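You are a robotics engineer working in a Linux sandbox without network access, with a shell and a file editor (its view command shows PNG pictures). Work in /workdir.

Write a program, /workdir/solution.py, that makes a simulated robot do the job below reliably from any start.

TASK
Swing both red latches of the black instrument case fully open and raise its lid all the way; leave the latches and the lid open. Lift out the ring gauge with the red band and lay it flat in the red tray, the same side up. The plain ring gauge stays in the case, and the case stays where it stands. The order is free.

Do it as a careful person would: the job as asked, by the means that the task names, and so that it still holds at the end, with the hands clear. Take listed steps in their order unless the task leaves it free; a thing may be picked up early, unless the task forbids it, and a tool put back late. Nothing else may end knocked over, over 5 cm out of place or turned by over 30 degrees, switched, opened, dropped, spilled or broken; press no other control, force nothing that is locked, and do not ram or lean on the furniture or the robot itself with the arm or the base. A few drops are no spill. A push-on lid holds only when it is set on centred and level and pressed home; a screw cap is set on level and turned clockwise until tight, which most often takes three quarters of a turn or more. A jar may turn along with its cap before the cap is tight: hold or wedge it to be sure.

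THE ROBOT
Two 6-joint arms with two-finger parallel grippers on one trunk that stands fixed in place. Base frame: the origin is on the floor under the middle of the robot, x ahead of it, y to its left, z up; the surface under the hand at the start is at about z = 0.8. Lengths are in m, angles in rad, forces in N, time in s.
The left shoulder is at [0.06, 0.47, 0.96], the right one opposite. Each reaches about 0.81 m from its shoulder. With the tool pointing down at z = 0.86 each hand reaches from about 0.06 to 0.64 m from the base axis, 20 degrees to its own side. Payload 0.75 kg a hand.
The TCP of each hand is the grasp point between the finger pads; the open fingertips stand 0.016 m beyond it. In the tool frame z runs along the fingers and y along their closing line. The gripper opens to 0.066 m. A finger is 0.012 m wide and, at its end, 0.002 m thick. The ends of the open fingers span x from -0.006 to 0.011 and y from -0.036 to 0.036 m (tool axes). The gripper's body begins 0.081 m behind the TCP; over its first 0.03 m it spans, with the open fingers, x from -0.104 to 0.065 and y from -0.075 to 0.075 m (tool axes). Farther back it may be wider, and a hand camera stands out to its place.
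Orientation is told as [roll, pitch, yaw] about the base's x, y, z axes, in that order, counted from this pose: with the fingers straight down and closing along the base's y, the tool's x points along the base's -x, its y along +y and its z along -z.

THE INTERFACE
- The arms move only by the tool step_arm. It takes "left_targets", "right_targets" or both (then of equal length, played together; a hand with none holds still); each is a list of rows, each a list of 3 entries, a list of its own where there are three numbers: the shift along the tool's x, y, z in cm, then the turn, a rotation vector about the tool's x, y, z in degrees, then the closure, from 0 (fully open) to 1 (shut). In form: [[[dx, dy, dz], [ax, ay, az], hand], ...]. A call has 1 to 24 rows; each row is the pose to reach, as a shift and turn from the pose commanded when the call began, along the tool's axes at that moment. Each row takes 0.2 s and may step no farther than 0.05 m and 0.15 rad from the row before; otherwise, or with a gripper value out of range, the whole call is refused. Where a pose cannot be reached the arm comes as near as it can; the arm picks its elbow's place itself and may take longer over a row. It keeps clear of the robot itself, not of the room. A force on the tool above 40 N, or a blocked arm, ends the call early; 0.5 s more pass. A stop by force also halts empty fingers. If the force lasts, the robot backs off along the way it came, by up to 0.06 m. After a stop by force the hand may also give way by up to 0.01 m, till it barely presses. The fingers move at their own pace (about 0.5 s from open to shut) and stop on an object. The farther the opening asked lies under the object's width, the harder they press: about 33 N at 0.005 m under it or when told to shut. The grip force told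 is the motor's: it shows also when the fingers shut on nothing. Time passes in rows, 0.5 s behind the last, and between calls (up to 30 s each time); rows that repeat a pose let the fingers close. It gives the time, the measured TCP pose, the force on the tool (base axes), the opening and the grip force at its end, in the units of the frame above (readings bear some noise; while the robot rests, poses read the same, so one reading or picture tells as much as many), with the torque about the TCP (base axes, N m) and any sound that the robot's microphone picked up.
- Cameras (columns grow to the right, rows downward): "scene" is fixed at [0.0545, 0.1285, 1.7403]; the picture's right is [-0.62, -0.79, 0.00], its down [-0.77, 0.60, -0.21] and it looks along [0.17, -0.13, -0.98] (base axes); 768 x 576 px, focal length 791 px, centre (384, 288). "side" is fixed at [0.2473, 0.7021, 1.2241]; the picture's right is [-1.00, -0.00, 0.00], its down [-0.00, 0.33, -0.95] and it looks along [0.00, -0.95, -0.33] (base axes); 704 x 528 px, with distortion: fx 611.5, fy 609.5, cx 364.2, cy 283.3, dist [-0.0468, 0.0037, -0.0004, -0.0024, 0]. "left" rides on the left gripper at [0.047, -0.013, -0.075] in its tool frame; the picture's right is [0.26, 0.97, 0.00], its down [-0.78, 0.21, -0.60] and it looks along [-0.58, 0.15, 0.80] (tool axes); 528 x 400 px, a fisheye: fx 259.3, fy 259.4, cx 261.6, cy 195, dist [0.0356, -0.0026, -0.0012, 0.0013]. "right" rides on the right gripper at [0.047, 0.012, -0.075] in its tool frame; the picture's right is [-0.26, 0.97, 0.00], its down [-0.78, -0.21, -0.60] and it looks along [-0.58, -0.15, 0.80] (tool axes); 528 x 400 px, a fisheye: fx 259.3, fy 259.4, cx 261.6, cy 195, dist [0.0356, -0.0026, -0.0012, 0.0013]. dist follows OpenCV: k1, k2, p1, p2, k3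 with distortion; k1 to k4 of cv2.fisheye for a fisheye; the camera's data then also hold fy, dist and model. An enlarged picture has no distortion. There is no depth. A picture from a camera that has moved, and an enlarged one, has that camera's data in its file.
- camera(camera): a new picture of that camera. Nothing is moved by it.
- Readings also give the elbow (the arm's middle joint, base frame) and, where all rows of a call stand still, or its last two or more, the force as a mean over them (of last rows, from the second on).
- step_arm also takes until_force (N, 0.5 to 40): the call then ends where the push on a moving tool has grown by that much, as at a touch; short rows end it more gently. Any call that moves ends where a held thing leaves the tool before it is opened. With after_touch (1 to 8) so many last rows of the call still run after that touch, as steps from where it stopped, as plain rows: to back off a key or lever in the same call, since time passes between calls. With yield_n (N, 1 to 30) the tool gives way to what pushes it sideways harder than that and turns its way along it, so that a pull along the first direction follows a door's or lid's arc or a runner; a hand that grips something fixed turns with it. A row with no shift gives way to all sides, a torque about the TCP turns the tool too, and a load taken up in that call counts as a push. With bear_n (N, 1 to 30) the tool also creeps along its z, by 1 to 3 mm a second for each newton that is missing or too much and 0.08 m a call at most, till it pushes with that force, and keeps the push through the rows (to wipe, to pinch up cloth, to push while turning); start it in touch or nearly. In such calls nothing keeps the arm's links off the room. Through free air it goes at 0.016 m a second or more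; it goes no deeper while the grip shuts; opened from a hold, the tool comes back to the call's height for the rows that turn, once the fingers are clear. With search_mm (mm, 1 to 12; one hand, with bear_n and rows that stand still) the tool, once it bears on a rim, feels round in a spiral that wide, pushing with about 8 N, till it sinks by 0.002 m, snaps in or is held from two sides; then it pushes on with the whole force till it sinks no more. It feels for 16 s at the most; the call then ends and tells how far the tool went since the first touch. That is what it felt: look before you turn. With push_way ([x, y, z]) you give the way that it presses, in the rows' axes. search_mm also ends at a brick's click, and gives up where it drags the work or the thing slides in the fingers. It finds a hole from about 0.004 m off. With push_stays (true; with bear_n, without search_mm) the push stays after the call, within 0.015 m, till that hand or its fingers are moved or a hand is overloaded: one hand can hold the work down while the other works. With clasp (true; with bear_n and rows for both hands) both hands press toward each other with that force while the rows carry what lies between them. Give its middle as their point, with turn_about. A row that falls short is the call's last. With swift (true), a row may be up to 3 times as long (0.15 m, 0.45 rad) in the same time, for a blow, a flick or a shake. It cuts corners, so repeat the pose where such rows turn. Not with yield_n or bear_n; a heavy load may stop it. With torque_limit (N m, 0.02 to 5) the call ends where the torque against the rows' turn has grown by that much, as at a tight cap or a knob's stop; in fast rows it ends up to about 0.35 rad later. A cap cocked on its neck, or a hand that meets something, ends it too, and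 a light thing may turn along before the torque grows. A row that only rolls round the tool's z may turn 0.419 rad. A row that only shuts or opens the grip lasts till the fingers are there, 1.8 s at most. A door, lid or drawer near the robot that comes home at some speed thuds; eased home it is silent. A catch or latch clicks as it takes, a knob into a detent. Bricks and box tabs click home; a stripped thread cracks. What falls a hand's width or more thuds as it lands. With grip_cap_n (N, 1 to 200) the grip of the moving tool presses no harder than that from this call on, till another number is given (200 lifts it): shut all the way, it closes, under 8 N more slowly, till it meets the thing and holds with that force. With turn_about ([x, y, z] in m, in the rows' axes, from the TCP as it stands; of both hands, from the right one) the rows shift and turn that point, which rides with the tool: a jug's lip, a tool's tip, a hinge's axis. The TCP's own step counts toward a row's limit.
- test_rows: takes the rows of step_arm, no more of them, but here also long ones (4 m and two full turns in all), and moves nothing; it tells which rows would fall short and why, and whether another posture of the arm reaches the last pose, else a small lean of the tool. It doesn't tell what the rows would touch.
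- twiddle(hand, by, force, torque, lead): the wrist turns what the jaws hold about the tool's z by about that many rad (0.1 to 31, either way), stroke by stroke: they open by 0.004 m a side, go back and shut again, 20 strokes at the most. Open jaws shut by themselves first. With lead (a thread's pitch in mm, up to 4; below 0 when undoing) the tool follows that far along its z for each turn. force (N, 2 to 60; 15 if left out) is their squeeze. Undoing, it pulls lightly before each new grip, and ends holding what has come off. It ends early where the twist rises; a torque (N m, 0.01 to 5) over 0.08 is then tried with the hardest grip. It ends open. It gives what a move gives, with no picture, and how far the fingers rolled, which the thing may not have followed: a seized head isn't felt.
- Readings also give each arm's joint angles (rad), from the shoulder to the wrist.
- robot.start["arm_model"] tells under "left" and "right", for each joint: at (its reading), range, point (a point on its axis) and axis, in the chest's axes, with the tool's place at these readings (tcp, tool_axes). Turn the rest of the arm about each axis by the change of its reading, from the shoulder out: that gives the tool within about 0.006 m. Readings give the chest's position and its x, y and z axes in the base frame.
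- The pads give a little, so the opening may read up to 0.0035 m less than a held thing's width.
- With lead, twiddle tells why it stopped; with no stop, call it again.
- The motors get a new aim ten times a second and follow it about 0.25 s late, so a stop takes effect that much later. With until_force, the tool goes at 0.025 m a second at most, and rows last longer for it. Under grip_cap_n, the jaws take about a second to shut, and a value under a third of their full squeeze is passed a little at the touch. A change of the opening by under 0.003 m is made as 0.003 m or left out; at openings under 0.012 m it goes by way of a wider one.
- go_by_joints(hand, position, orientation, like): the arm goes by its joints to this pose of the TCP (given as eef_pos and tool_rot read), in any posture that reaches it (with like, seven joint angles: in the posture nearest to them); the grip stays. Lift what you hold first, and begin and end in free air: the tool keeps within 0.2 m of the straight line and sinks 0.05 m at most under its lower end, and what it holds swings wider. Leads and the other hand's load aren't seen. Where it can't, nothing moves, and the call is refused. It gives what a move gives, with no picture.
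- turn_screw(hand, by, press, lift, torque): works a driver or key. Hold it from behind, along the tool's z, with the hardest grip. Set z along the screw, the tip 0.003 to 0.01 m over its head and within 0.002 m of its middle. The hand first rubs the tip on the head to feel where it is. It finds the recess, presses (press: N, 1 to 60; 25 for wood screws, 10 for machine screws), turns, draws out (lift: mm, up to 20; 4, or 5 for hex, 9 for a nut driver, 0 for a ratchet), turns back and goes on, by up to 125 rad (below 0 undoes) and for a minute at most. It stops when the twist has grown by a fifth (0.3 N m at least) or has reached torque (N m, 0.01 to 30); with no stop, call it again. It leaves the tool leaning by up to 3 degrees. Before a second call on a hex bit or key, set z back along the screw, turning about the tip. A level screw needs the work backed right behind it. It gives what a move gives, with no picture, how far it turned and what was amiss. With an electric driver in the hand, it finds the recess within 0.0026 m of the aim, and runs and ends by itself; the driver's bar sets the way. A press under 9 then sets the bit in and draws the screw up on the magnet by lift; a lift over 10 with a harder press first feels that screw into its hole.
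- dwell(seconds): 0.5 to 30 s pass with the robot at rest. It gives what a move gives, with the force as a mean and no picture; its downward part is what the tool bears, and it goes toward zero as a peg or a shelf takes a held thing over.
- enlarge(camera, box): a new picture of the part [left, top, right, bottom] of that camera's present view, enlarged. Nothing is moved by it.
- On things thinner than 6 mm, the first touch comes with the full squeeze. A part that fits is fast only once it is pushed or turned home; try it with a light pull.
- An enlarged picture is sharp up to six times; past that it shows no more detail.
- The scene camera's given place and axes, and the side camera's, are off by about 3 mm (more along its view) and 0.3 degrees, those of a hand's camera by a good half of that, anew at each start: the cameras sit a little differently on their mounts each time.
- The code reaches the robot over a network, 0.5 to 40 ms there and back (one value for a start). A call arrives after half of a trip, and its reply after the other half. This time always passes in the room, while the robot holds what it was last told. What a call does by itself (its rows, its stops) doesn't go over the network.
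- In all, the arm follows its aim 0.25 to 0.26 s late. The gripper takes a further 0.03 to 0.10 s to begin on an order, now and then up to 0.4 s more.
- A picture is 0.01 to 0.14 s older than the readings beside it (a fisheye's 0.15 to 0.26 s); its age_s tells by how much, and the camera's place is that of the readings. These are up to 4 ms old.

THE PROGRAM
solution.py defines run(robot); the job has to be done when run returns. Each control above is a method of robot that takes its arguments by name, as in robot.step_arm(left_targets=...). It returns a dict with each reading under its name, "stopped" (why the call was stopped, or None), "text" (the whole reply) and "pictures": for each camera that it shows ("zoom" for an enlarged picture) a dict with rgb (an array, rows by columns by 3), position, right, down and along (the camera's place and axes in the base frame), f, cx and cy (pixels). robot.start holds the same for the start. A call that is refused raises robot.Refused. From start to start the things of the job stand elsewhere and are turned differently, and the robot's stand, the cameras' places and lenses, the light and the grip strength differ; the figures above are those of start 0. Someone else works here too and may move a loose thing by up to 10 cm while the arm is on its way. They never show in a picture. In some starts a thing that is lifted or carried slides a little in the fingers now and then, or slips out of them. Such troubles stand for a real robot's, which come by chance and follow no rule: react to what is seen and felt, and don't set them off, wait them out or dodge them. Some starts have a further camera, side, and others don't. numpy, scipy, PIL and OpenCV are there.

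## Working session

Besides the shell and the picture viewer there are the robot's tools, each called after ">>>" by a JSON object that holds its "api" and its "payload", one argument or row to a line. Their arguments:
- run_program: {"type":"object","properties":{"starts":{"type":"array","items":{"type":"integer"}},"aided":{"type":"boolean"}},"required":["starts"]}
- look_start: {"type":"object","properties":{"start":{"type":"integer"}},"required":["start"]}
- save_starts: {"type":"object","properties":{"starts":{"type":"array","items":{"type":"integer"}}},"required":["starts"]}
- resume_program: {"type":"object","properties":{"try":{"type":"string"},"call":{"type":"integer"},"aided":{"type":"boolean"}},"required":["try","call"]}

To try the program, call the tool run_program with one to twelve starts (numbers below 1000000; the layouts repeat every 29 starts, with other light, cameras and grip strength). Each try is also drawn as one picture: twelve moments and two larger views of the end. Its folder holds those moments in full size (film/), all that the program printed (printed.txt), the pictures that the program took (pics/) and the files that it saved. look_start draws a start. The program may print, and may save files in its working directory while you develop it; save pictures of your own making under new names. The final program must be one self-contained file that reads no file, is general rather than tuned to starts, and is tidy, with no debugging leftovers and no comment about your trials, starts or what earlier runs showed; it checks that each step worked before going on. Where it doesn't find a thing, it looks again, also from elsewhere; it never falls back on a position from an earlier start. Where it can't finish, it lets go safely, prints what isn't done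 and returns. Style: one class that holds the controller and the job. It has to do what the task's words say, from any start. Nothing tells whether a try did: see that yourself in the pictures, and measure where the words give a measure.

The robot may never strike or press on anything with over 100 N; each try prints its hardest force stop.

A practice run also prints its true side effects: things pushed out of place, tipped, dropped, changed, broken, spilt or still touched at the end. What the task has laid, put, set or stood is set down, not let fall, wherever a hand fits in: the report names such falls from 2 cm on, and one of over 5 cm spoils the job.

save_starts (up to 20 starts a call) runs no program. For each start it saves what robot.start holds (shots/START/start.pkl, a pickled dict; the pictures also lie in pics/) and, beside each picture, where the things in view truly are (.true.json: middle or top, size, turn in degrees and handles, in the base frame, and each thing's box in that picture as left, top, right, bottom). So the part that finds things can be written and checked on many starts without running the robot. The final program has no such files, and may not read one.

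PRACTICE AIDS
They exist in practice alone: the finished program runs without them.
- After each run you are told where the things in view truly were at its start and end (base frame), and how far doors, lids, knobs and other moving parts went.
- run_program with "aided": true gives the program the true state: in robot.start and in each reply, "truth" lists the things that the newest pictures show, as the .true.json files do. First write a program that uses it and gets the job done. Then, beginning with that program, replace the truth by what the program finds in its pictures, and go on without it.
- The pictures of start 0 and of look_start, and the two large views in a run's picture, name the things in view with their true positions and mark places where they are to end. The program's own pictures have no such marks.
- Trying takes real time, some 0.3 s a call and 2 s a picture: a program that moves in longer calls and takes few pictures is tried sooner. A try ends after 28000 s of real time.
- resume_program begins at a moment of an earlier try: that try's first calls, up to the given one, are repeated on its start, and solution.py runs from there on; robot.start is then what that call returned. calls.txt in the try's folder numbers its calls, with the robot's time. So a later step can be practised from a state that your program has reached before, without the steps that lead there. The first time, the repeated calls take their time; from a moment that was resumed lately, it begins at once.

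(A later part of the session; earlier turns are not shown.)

```bash
cd /workdir && sed -n 720,1105p dev/job.py
```

```text
        self.park(hand)
        for _ in range(3):
            if self.lift_lid(hand):
                break
            self.find_case()
        else:
            raise RuntimeError("the lid could not be lifted")
        angle, goal, stand = 34, LID_OPEN - 13, self.case_origin
        for _ in range(7):
            tip = self.push_lid(hand, angle, goal)
            shortfall = np.clip(goal - self.lid_angle(tip), 0, 8)
            self.doubt_case(0.015, 5)
            if not self.hover_latch(hand, [-20, 0, 65], 35):
                self.find_case()
                self.hover_latch(hand, [-20, 0, 65], 35)
            angle, before = self.lid_angle(tip), angle
            if angle > LID_OPEN - 1.2 or LID_OPEN - 4 < angle < before + 1:
                self.undone.remove("the lid")
                return
            if np.linalg.norm(self.case_origin - stand) > 0.03:
                break
            goal = min(angle + 7, LID_OPEN + 0.5) + shortfall
        if angle < 80:
            raise RuntimeError("the lid does not open far enough")

    # ------------------------------------------------------------------ seeing the ring and the tray

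    def band_rays(self, view):
        """The steep rays on which the picture shows thin red lines."""
        excess, _ = self.redness(view)
        size = int(view["f"] / 16) | 1
        thin = cv2.morphologyEx(excess, cv2.MORPH_TOPHAT, cv2.getStructuringElement(cv2.MORPH_ELLIPSE, (size, size)))
        least = np.maximum.reduce([0.5 * excess, 0.2 * view["rgb"][..., 0], 0.5 * cv2.dilate(thin, np.ones((7, 7)))])
        rays = self.rays(view, np.argwhere((np.minimum(thin, excess) > least) & (thin > 18))[:, ::-1])
        return rays[rays[:, 2] < -0.3]

    def fit_ring(self, view):
        """Middle and axis of the ring whose red band the picture shows, or None."""
        eye, rays = view["position"], self.band_rays(view)
        if len(rays) < 40:
            return None
        flat = (eye + rays * (BAND_Z - eye[2]) / rays[:, 2:])[:, :2]
        cells = np.unique(np.round(flat / 0.002), axis=0) * 0.002
        ways = np.arctan2(*(cells - eye[:2]).T[::-1])[:, None] + np.linspace(-1.4, 1.4, 29)
        xs, ys = eye[:2, None] + np.arange(-0.45, 0.45, 0.003)
        inner, middle, outer = (np.histogram2d((cells[:, :1] + radius * np.cos(ways)).ravel(),
                                               (cells[:, 1:] + radius * np.sin(ways)).ravel(), (xs, ys))[0]
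                                for radius in BAND_RADIUS + np.array([-0.008, 0, 0.008]))
        votes = cv2.GaussianBlur(middle - 0.7 * (inner + outer), (0, 0), 1)
        for _ in range(6):
            row, column = np.unravel_index(np.argmax(votes), votes.shape)
            cv2.circle(votes, (int(column), int(row)), 7, 0, -1)
            guess = np.array([xs[row] + 0.0015, ys[column] + 0.0015, BAND_Z])
            near = rays[np.linalg.norm(flat - guess[:2], axis=1) < BAND_RADIUS + 0.014]
            ring = self.fit_band(eye, near[::len(near) // 600 + 1], guess) if len(near) >= 40 else None
            if ring is not None:
                return ring
        return None

    def fit_band(self, eye, rays, guess):
        """The circle through the rays, if they follow a long enough arc of it on the camera's side."""
        distance = np.linalg.norm(eye - guess)

        def misses(x):
            frame = self.turn("xy", x[3:])
            start, ways = (eye - guess - x[:3] * MM) @ frame, rays @ frame
            hits = start[:2] - ways[:, :2] * start[2] / ways[:, 2:]
            radius = np.linalg.norm(hits, axis=1)
            outward = np.sum(hits * ways[:, :2], axis=1) / radius
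            bearing = np.angle((hits @ [1, 1j]) / (start[:2] @ [1, 1j]), deg=True)
            scale = abs(ways[:, 2]) / np.hypot(ways[:, 2], outward) * ways[:, 2] / start[2] * -distance
            return (radius - BAND_RADIUS) / MM * scale, bearing

        def residuals(x):
            return np.r_[misses(x)[0] / 1.5, x[2:] / [4, 3, 3] * np.sqrt(len(rays)) / 70]

        fit = least_squares(residuals, np.zeros(5), loss="soft_l1", bounds=(-40, 40)).x
        miss, bearing = misses(fit)
        good = (abs(miss) < 2.2) & (abs(bearing) < 110)
        arc = 10 * np.count_nonzero(np.histogram(bearing[good], 22, (-110, 110))[0] > len(rays) / 150)
        self.last = (good.mean().round(2), arc, fit.round(1).tolist())
        if good.mean() < 0.75 or arc < 100 or abs(fit[2]) > 30:
            return None
        return guess + fit[:3] * MM, self.turn("xy", fit[3:])[:, 2]

    def shows_disc(self, view):
        """Whether a ring lies flat in the tray: it then shows as a round hole of its size in the red."""
        fine = cv2.resize(self.redness(view)[0], None, fx=3, fy=3) > 28
        contours, links = cv2.findContours(fine.astype(np.uint8), cv2.RETR_CCOMP, cv2.CHAIN_APPROX_NONE)
        for index, contour in enumerate(contours):
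            if links[0, index, 3] >= 0 and len(contour) > 200:
                rim = self.on_level(view, (contour[:, 0] - 1) / 3, BAND_Z + 0.007)[:, :2]
                middle = np.linalg.lstsq(np.c_[2 * rim, np.ones(len(rim))], (rim ** 2).sum(1), rcond=None)[0][:2]
                radii = np.linalg.norm(rim - middle, axis=1)
                self.last = (radii.mean().round(4), radii.std().round(4))
                if abs(radii.mean() - RING_RADIUS) < 3 * MM and radii.std() < 1.2 * MM:
                    return True
        return False

    @staticmethod
    def beyond_box(points, middle, yaw, size):
        """How far points lie outside a rectangle on the bench; below zero inside it."""
        local = ((points[..., 0] - middle[0]) + 1j * (points[..., 1] - middle[1])) * np.exp(-1j * np.radians(yaw))
        return np.maximum(abs(local.real) - size[0] / 2, abs(local.imag) - size[1] / 2)

    def tray_patch(self, view, known):
        """The x and y of the largest red patch in the picture that could be the tray or a part of it, or None."""
        best, most = None, 0
        for outline in self.red_patches(view, 400):
            flat = self.on_level(view, outline, TRAY_RIM_Z)
            middle = (flat.min(0) + flat.max(0)) / 2
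            pixels, area = (cv2.contourArea(cv2.convexHull(points[:, :2].astype(np.float32)))
                            for points in (outline, flat))
            if (pixels > most and 0.12 < area / np.prod(TRAY_SIZE) < 2.2 and np.ptp(flat, axis=0).max() < 0.26
                    and np.linalg.norm(middle - self.chest) < 0.9
                    and (known is None or np.linalg.norm((middle - known)[:2]) < 0.18)
                    and min(np.linalg.norm(middle - self.pivot(side)) for side in HANDS) > 0.055):
                best, most = middle[:2], pixels
        return best

    def fit_tray(self, view, known=None):
        """The x, y and yaw of the red tray, or None.

        With its last known place given, a small part of it is enough: the fit then keeps as near to that
        place as it can while covering the red in the picture.
        """
        guess = self.tray_patch(view, known)
        if guess is None:
            return None
        mask = self.redness(view)[1]
        stride = 2 if view["position"][2] > 1.3 else 5
        pixels = np.argwhere(np.ones_like(mask)[::stride, ::stride]) * stride
        levels = np.array([self.on_level(view, pixels[:, ::-1], z)[:, :2] for z in (TRAY_RIM_Z, BENCH_Z + 0.004)])
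        near = np.linalg.norm(levels[0] - guess, axis=1) < 0.17
        levels, red = levels[:, near], mask[tuple(pixels[near].T)]
        weights = np.where(red, -1, 0.3 if known is None else 0) / red.sum()
        origin = np.r_[guess, 0] if known is None else known

        def covered(x, soft=0.004, every=1):
            beyond = self.beyond_box(levels[:, ::every], origin[:2] + x[:2] * MM, origin[2] + x[2], TRAY_SIZE).min(0)
            return np.clip(0.5 - beyond / soft, 0, 1)

        def cost(x, soft=0.004, every=1):
            return every * covered(x, soft, every) @ weights[::every] + (known is not None) * np.linalg.norm(x) / 1500

        grid = np.array(list(itertools.product(range(-48, 49, 12), range(-48, 49, 12), range(-90, 90, 15))), float)
        grid[:, :2] += (guess - origin[:2]) / MM
        starts = [np.zeros(3), *grid[np.argsort([cost(x, 0.012, 7) for x in grid])[:6]]]
        fit = min((minimize(cost, x, method="Nelder-Mead",
                            options=dict(xatol=0.3, fatol=1e-4, initial_simplex=x + 6 * np.eye(4, 3))) for x in starts),
                  key=lambda fit: fit.fun).x
        inside = covered(fit)
        self.last = (round(inside @ red / max(inside.sum(), 1), 2), round(inside @ red / red.sum(), 2))
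        if inside @ red < (0.6 * inside.sum() if known is None else 0.7 * red.sum()):
            return None
        return origin + fit * [MM, MM, 1]

    def find_tray(self):
        """Locate the tray; gives the picture that shows it."""
        for view in self.lookouts():
            tray = self.fit_tray(view)
            if tray is not None:
                self.tray = tray
                return view
        raise RuntimeError("the red tray was not found")

    def view_place(self, hand, place, lean=25, turn=0, back=0.03, height=0.11, half=150):
        """An enlarged picture of a place on the bench, from so far before and above it."""
        self.park(self.other(hand))
        self.closure[hand] = 0.0
        self.go(hand, *self.at_ring(hand, place, lean, turn, back, height))
        return self.enlarge(hand, self.look(hand), place, half)

    def find_ring(self, likely):
        """Middle and axis of the red-banded ring: looked for at the likely place, then all along its way."""
        places = [likely[:2], *np.linspace(self.on_case(CASE_MIDDLE)[:2], self.tray[:2], 4)]
        for turn, place in itertools.product((0, -40, 40), places):
            place = np.r_[place, BAND_Z]
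            ring = self.fit_ring(self.view_place(self.nearer_hand(place), place, turn=turn))
            if ring is not None:
                return ring
        raise RuntimeError("the ring gauge with the red band was not found")

    def ring_in_tray(self, view, left_at):
        """Whether the view shows the ring in the tray; if it was left near there, a hand looks too."""
        place = np.r_[self.tray[:2], BAND_Z]
        return self.shows_disc(view) or (np.linalg.norm(left_at - place) < 0.12
                                         and self.shows_disc(self.view_place(self.nearer_hand(place), place)))

    # ------------------------------------------------------------------ moving the ring

    @staticmethod
    def hand_points():
        """Points along the edges of the open fingers and of the gripper's body, in the tool's axes."""
        fingers = [(x + slope * back, sign * (y + spread * back), 16 - back)
                   for x, slope in ((7.7, 0.25), (-1.6, -0.34)) for y, spread in ((33, 0), (37, 0.27))
                   for sign in (-1, 1) for back in range(0, 64, 4)]
        body = list(itertools.product(np.linspace(-104, 65, 5), np.linspace(-75, 75, 5), [-81]))
        return np.array(fingers + body) * MM

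    def clearance(self, position, axes):
        """How far the open hand stays from the walls of the case and the tray and from the open lid."""
        points = position + self.hand_shape @ axes.T
        gaps = [np.maximum(abs(self.beyond_box(points, middle, yaw, size) + 0.002) - 0.002, points[:, 2] - top)
                for middle, yaw, size, top in ((self.on_case(CASE_MIDDLE), self.case_yaw, CASE_SIZE, WALL_Z),
                                               (self.tray, self.tray[2], TRAY_SIZE, TRAY_RIM_Z))]
        on_lid = (points - self.on_case(HINGE)) @ self.case_axes(LID_OPEN)
        gaps.append((abs(on_lid - [-0.09, 0, 0.05]) - [0.09, 0.12, 0.05]).max(1))
        return np.min(gaps)

    def at_ring(self, hand, middle, lean, turn=0, back=0.0, height=0.0):
        """The pose that has the pads on a ring, or so far before and above; turn is from the arm's own way."""
        heading = self.bearing(hand, middle) + turn
        axes = self.tool(lean, heading)
        return middle + self.turn("z", heading) @ [-back, 0, height + 0.002] - axes @ PAD, axes

    def strain(self, hand, spot, lean, turn=0):
        """By how many cm the arm stretches beyond its easy reach to hold a ring over the spot."""
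        stretch = self.stretch(hand, *self.at_ring(hand, np.r_[spot[:2], CARRY_Z], lean, turn))
        return 100 * max(stretch - EASY_REACH, 0) if stretch < ARM_REACH else np.inf

    def bare_spot(self, view):
        """The bare spot on the way to the tray, clear of all walls, that suits both arms best, or None."""
        grey = cv2.GaussianBlur(view["rgb"].astype(np.float32), (0, 0), 1)
        patch = np.array([(x, y, 0) for x in range(-40, 41, 4) for y in range(-40, 41, 4)]) * MM
        best, least = None, np.inf
        for spot in np.linspace(self.on_case(0.65 * CASE_MIDDLE)[:2], self.tray[:2], 40):
            where = self.project(view, np.r_[spot, BENCH_Z] + patch).T[::-1]
            colours = [map_coordinates(grey[..., channel], where, order=1, mode="nearest") for channel in range(3)]
            stretch = max(self.stretch(hand, *self.at_ring(hand, np.r_[spot, CARRY_Z], 30)) for hand in HANDS)
            from_case = self.beyond_box(spot, self.on_case(CASE_MIDDLE), self.case_yaw, CASE_SIZE)
            from_tray = self.beyond_box(spot, self.tray, self.tray[2], TRAY_SIZE)
            cost = 100 * stretch + np.ptp(colours, axis=1).max() / 10 + 20 * (from_case < 0)
            if cost < least and min(abs(from_case), from_tray) > 0.05:
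                best, least = spot, cost
        return best

    def choose_grasp(self, middle, axis, spare, failed):
        """Hand, lean, turn and approach that keep clear of the walls and suit the ring's tilt, and the goal.

        The ring goes straight to the tray if one arm reaches both; else the other takes over at the spare spot.
        """
        def cost(hand, lean, turn, approach, goal):
            poses = [self.at_ring(hand, middle, lean, turn, *standoff) for standoff in ((0, 0), approach)]
            tight = max(5 - min(self.clearance(*pose) for pose in poses) / MM, 0) ** 2 / 4
            askew = max(abs(axis @ poses[0][1][:, 1]) - 0.08, 0)
            strain = max(self.strain(hand, middle, lean, turn), self.strain(hand, goal, lean))
            tried = sum(30 / (15 + abs(turn - old_turn)) for old_hand, old_turn in failed if old_hand == hand)
            return (tight + 60 * askew + strain + tried + abs(turn) / 30 + abs(lean - 30) / 15
                    + (approach == FROM_ABOVE) + 4.5 * (goal is spare))

        goals = [self.tray] + [spare] * bool(spare is not None and np.linalg.norm(spare - middle[:2]) > 0.06)
        ways = itertools.product(HANDS, (15, 25, 30, 35, 40), range(-90, 91, 15), (FROM_BEHIND, FROM_ABOVE), goals)
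        best = min(ways, key=lambda way: cost(*way))
        if np.isinf(cost(*best)):
            raise RuntimeError("the ring gauge or the tray is out of reach")
        return best

    def holds_ring(self, hand):
        return abs(self.width(hand) - 2 * RING_RADIUS + 2 * MM) < 4 * MM

    def pads(self, hand):
        position, axes = self.pose(hand)
        return position + axes @ PAD

    def measure_ring(self, hand, middle, lean, turn):
        """The ring's middle as the hand sees it from close by, turned as it will grasp; or None."""
        for standoff in ((0.022, 0.04), (0.0, 0.065), (0.0, 0.1)):
            ring = self.fit_ring(self.view_place(hand, middle, lean, turn, *standoff, 110))
            if ring is not None:
                return ring[0]
        return None

    def take_ring(self, middle, hand, lean, turn, approach):
        """Measure the ring, slide the open fingers along its sides and close them."""
        for _ in range(3):
            middle, before = self.measure_ring(hand, middle, lean, turn), middle
            if middle is None:
                return False
            if np.linalg.norm(middle - before) < 0.02:
                break
        if (self.go(hand, *self.at_ring(hand, middle, lean, turn, *approach), 3, 0.012) and self.trailing(hand) < 0.006
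                and self.move(hand, *self.at_ring(hand, middle, lean, turn), 0.006) and self.trailing(hand) < 0.007):
            self.grip(hand, 1.0)
        return self.holds_ring(hand)

    def carry(self, hand, lean, spot, back=0.0):
        """Bring the held ring over the spot, level and just above the walls; false if that fails."""
        goal = self.at_ring(hand, np.r_[spot[:2], CARRY_Z], lean, 0, back)
        for _ in range(4):
            rise = goal[0][2] - self.aim(hand)[0][2]
            if not self.holds_ring(hand):
                break
            if ((abs(rise) < 2 * MM or self.shift(hand, UP * rise, 0.01) and self.settle(hand, 2, 0.005))
                    and self.move(hand, *goal, 0.014) and self.settle(hand, 1, 0.005)):
                return self.holds_ring(hand)
        return False

    def set_down(self, hand):
        """Lower the ring till it bears; false if it is lost or meets something as high as the tray's rim."""
        for _ in range(3):
            position, axes = self.aim(hand)
            drop = (position + axes @ PAD)[2] - BENCH_Z - 0.01
            if not self.holds_ring(hand) or self.shift(hand, -UP * drop, 0.012):
                break
        return self.holds_ring(hand) and self.pads(hand)[2] < TRAY_RIM_Z + 0.004

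    def follow_tray(self, hand, lean):
        """Carry the ring up to the tray and look again, as that may have moved; false if it can't be had."""
        for _ in range(4):
            if np.isinf(self.strain(hand, self.tray, lean)) or not self.carry(hand, lean, self.tray, 0.035):
                return False
            before = self.tray
            for camera in ("scene", hand):
                tray = self.fit_tray(self.look(camera), self.tray)
                if tray is not None:
                    self.tray = tray
            if np.linalg.norm((self.tray - before)[:2]) < 0.02:
                return self.tray is not before
        return False

    def deliver_ring(self, hand, lean, goal):
        """Set the held ring down at the goal or, failing that, back where it was."""
        start = self.pads(hand)
        self.load[hand] = RING_WEIGHT
        clear_of_lid = np.minimum((start[:2] + goal[:2]) / 2, [start[0], np.inf])
        done = self.carry(hand, lean, clear_of_lid)
        if goal is self.tray:
            done, goal = done and self.follow_tray(hand, lean), self.tray
        if not (done and self.carry(hand, lean, goal) and self.set_down(hand)):
            if self.carry(hand, lean, clear_of_lid):
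                self.carry(hand, lean, start)
            self.set_down(hand)

    def let_go(self, hand):
        """Take the load off the arm, open the fingers and raise them clear."""
        self.lag[hand] = JOINT_LAG.copy()
        if self.load[hand]:
            self.load[hand] = 0.0
            self.send(hand, [self.command(hand)])
        if self.closure[hand]:
            self.grip(hand, 0.0)
        self.shift(hand, UP * 0.05)

    def move_ring(self):
        view = self.find_tray()
        place, failed = self.on_case(CASE_MIDDLE), []
        for _ in range(10):
            spare = self.bare_spot(view)
            place, axis = self.find_ring(place)
            hand, lean, turn, approach, goal = self.choose_grasp(place, axis, spare, failed)
            if not self.take_ring(place, hand, lean, turn, approach):
                failed.append((hand, turn))
                self.let_go(hand)
                continue
            self.deliver_ring(hand, lean, goal)
            place, failed = self.pads(hand), []
            self.let_go(hand)
            view = self.find_tray()
            if self.ring_in_tray(view, place):
                self.undone.remove("the ring gauge")
                return
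        raise RuntimeError("the ring gauge could not be laid in the tray")

    # ------------------------------------------------------------------ the job

    def run(self):
        try:
            for hand in HANDS:
                self.calibrate(hand, self.robot.start["pictures"][hand])
            self.find_case()
            last = self.nearer_hand(self.case_origin)
            self.open_latch(self.other(last))
            self.open_latch(last)
            self.raise_lid()
            self.move_ring()
        except (RuntimeError, self.robot.Refused) as trouble:
            print(f"Stopped: {trouble}")
        for hand in HANDS:
            with contextlib.suppress(RuntimeError, self.robot.Refused):
                self.park(hand)
        print("Not done: " + ", ".join(self.undone) if self.undone else "The job is done.")


def run(robot):
    CaseJob(robot).run()
```

```bash
cd /workdir && cat dev/harness.py; cat dev/e_drop.py
```

```text
# ======================= dev harness (not part of the final program) =======================
import copy, pickle, functools, traceback, sys
class _Spy:
    def __init__(s, robot):
        s.r = robot; s.start = robot.start; s.Refused = robot.Refused; s.log = []; s.kept = []; s.T = {}; s.n = 0; s.f = open('dev.txt', 'w'); s.T0 = {}
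        s.eat(robot.start); s.last = ''
    def eat(s, r):
        for t in r.get('truth', []) or []:
            s.T[t['name']] = t; s.T0.setdefault(t['name'], t)
    def tline(s):
        T, T0 = s.T, s.T0; o = []
        for n, k in (('left case latch', 'L'), ('right case latch', 'R')):
            if n in T:
                d = np.round((np.array(T[n]['pivot']) - T0[n]['pivot']) * 1000).astype(int)
                o.append(f"{k}{T[n]['now']:.0f}({d[0]},{d[1]},{d[2]})")
        if 'instrument case lid' in T: o.append(f"lid{T['instrument case lid']['now']:.1f}")
        for n, k in (('red-banded ring gauge', 'ring'), ('scrap tray', 'tray')):
            if n in T and (k == 'ring' and T.get('instrument case lid', {}).get('now', 0) > 90 or T[n]['centre'] != T0[n]['centre']): o.append(f"{k}{T[n]['centre']}t{T[n].get('tilt')}".replace(' ', ''))
        return ' '.join(o)
    def say(s, *a):
        print(s.n, *a, file=s.f, flush=True)
    def __getattr__(s, name):
        f = getattr(s.r, name)
        def g(**kw):
            r = f(**kw); s.n += 1; s.eat(r)
            s.log.append(dict(n=s.n, name=name, kw=kw, r={k: v for k, v in r.items() if k not in ('pictures', 'text', 'truth')}, T=dict(s.T)))
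            if name == 'go_by_joints': s.say('joints', kw['hand'], np.round(kw['like'], 2).tolist(), r[kw['hand'] + '_joint angles'], r['stopped'])
            if name == 'step_arm':
                h = 'left' if 'left_targets' in kw else 'right'
                j = s.job; j.now = r; p = j.pose(h)[0]
                s.say('   .', h[0], len(kw[h + '_targets']), np.round(p * 1000).astype(int).tolist(), 'e', np.round((j.aim(h)[0] - p) * 1000, 1).tolist(), 'w', r[h + '_width'], s.tline(), *[v for k, v in r.items() if 'sound' in k or 'heard' in k])
                if r['stopped']: s.say('STOPPED', r['stopped'])
                if 'out of reach' in r['text']: s.say('SHORT', [v for k, v in r.items() if 'reach' in k])
            return r
        return g
def _fmt(x):
    if isinstance(x, np.ndarray) and x.size == 3 and abs(x).max() > 1.5: return str(x.round(3).tolist())
    if isinstance(x, np.ndarray): return str(np.round(x * 1000, 1).tolist()) if x.size <= 3 else ('M' + str(np.round(Rotation.from_matrix(x).as_euler('yxz', degrees=True), 1).tolist()) if x.shape == (3, 3) else 'A')
    if isinstance(x, (tuple, list)): return '(' + ','.join(map(_fmt, x)) + ')'
    if isinstance(x, dict): return '' if 'rgb' in x else '{' + ','.join(map(_fmt, x.values())) + '}'
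    if isinstance(x, float): return f'{x:.3f}'
    return str(x)
_WATCH = 'find_case fit_latch sight_latch pinch_keeper pry_latch sweep_latch lift_lid lid_angle fit_ring fit_tray take_ring set_down follow_tray deliver_ring shows_disc choose_grasp'.split()
_KEEP = 'fit_latch fit_ring fit_tray shows_disc'.split()
def _wrap(name):
    f = getattr(CaseJob, name)
    @functools.wraps(f)
    def g(self, *a, **k):
        if name in _KEEP: self.last = 0
        r = f(self, *a, **k); s = self.robot
        if name in _KEEP: s.kept.append(dict(name=name, n=s.n, args=a, result=r, T=dict(s.T), state={k: copy.deepcopy(getattr(self, k)) for k in ('estimate', 'case_origin', 'latch_angle', 'latch_touched', 'tray', 'load', 'now', 'aim_joints')}))
        extra = {'find_case': lambda: (self.case_origin, self.case_yaw), 'sight_latch': lambda: (self.pivot(a[1]), np.degrees(self.offsets(a[0])).round(1).tolist().__str__(), self.latch_angle[a[1]]), 'calibrate': lambda: self.camera_error[a[0]], 'fit_ring': lambda: getattr(self, 'last', ''), 'shows_disc': lambda: str(np.array(getattr(self, 'last', 0), float) * 1000), 'fit_tray': lambda: _fmt(getattr(self, 'last', '')) + str([s.T.get('scrap tray', {}).get(k) for k in ('centre', 'yaw')])}.get(name, lambda: '')()
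        s.say(name, *[x for x in a if isinstance(x, str)], '->', _fmt(r).replace(' ', ''), _fmt(extra).replace(' ', ''), '|', s.tline())
        return r
    setattr(CaseJob, name, g)
for _n in _WATCH:
    if hasattr(CaseJob, _n): _wrap(_n)
def run(robot):
    spy = _Spy(robot)
    try: spy.job = CaseJob(spy); spy.job.run()
    except Exception: spy.say('EXC', traceback.format_exc()); print('EXC', traceback.format_exc()[-300:])
    pickle.dump(spy.log, open('log.pkl', 'wb'))
    pickle.dump(spy.kept, open('kept.pkl', 'wb'))


_deliver = CaseJob.deliver_ring
def _drop(self, hand, lean, goal):
    if getattr(self, 'dropped', False): return _deliver(self, hand, lean, goal)
    self.dropped = True
    start = self.pads(hand); self.load[hand] = RING_WEIGHT
    rng = np.random.default_rng(int(self.now['time'] * 10))
    mid = np.minimum((start[:2] + goal[:2]) / 2, [start[0], np.inf])
    path = np.r_[np.linspace(start[:2], mid, 60), np.linspace(mid, goal[:2], 60)]
    if goal is self.tray and rng.random() < 0.45: d = self.beyond_box(path, self.tray, self.tray[2], TRAY_SIZE)
    else: d = self.beyond_box(path, self.on_case(CASE_MIDDLE), self.case_yaw, CASE_SIZE)
    off = rng.uniform(-0.022, 0.022); spot = path[np.argmin(abs(d - off))]
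    self.carry(hand, lean, spot); self.grip(hand, 0.0); self.robot.say('DROP', round(off * 1000), spot)
CaseJob.deliver_ring = _drop
```

```bash
cd /workdir && cat > dev/final.sh <<'EOF'
cd /workdir; grep -v '^ *self\.last = ' dev/job.py > solution.py; python3 -c "import solution"
awk 'length > 120 {print "long", FNR}' solution.py
python3 - <<'P'
import ast,re
src=open('/workdir/solution.py').read(); t=ast.parse(src)
names=[n.id for a in t.body if isinstance(a,ast.Assign) for tg in a.targets for n in ast.walk(tg) if isinstance(n,ast.Name)]
print('unused consts',[n for n in names if len(re.findall(r'\b'+n+r'\b',src))<2])
fs=[n.name for n in ast.walk(t) if isinstance(n,ast.FunctionDef)]
print('unused funcs',[n for n in fs if len(re.findall(r'\b'+n+r'\b',src))<2 and n!='__init__'])
for f in ast.walk(t):
    if isinstance(f,ast.FunctionDef):
        st={n.id for n in ast.walk(f) if isinstance(n,ast.Name) and isinstance(n.ctx,ast.Store)}|{a.arg for a in f.args.args}
        ld={n.id for n in ast.walk(f) if isinstance(n,ast.Name) and isinstance(n.ctx,ast.Load)}
        u=st-ld-{'_','self'}
        if u: print('unused locals',f.name,u)
print(len(src.splitlines()),'lines')
P
EOF
sh dev/final.sh
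```

```text
unused consts []
unused funcs []
1101 lines
```

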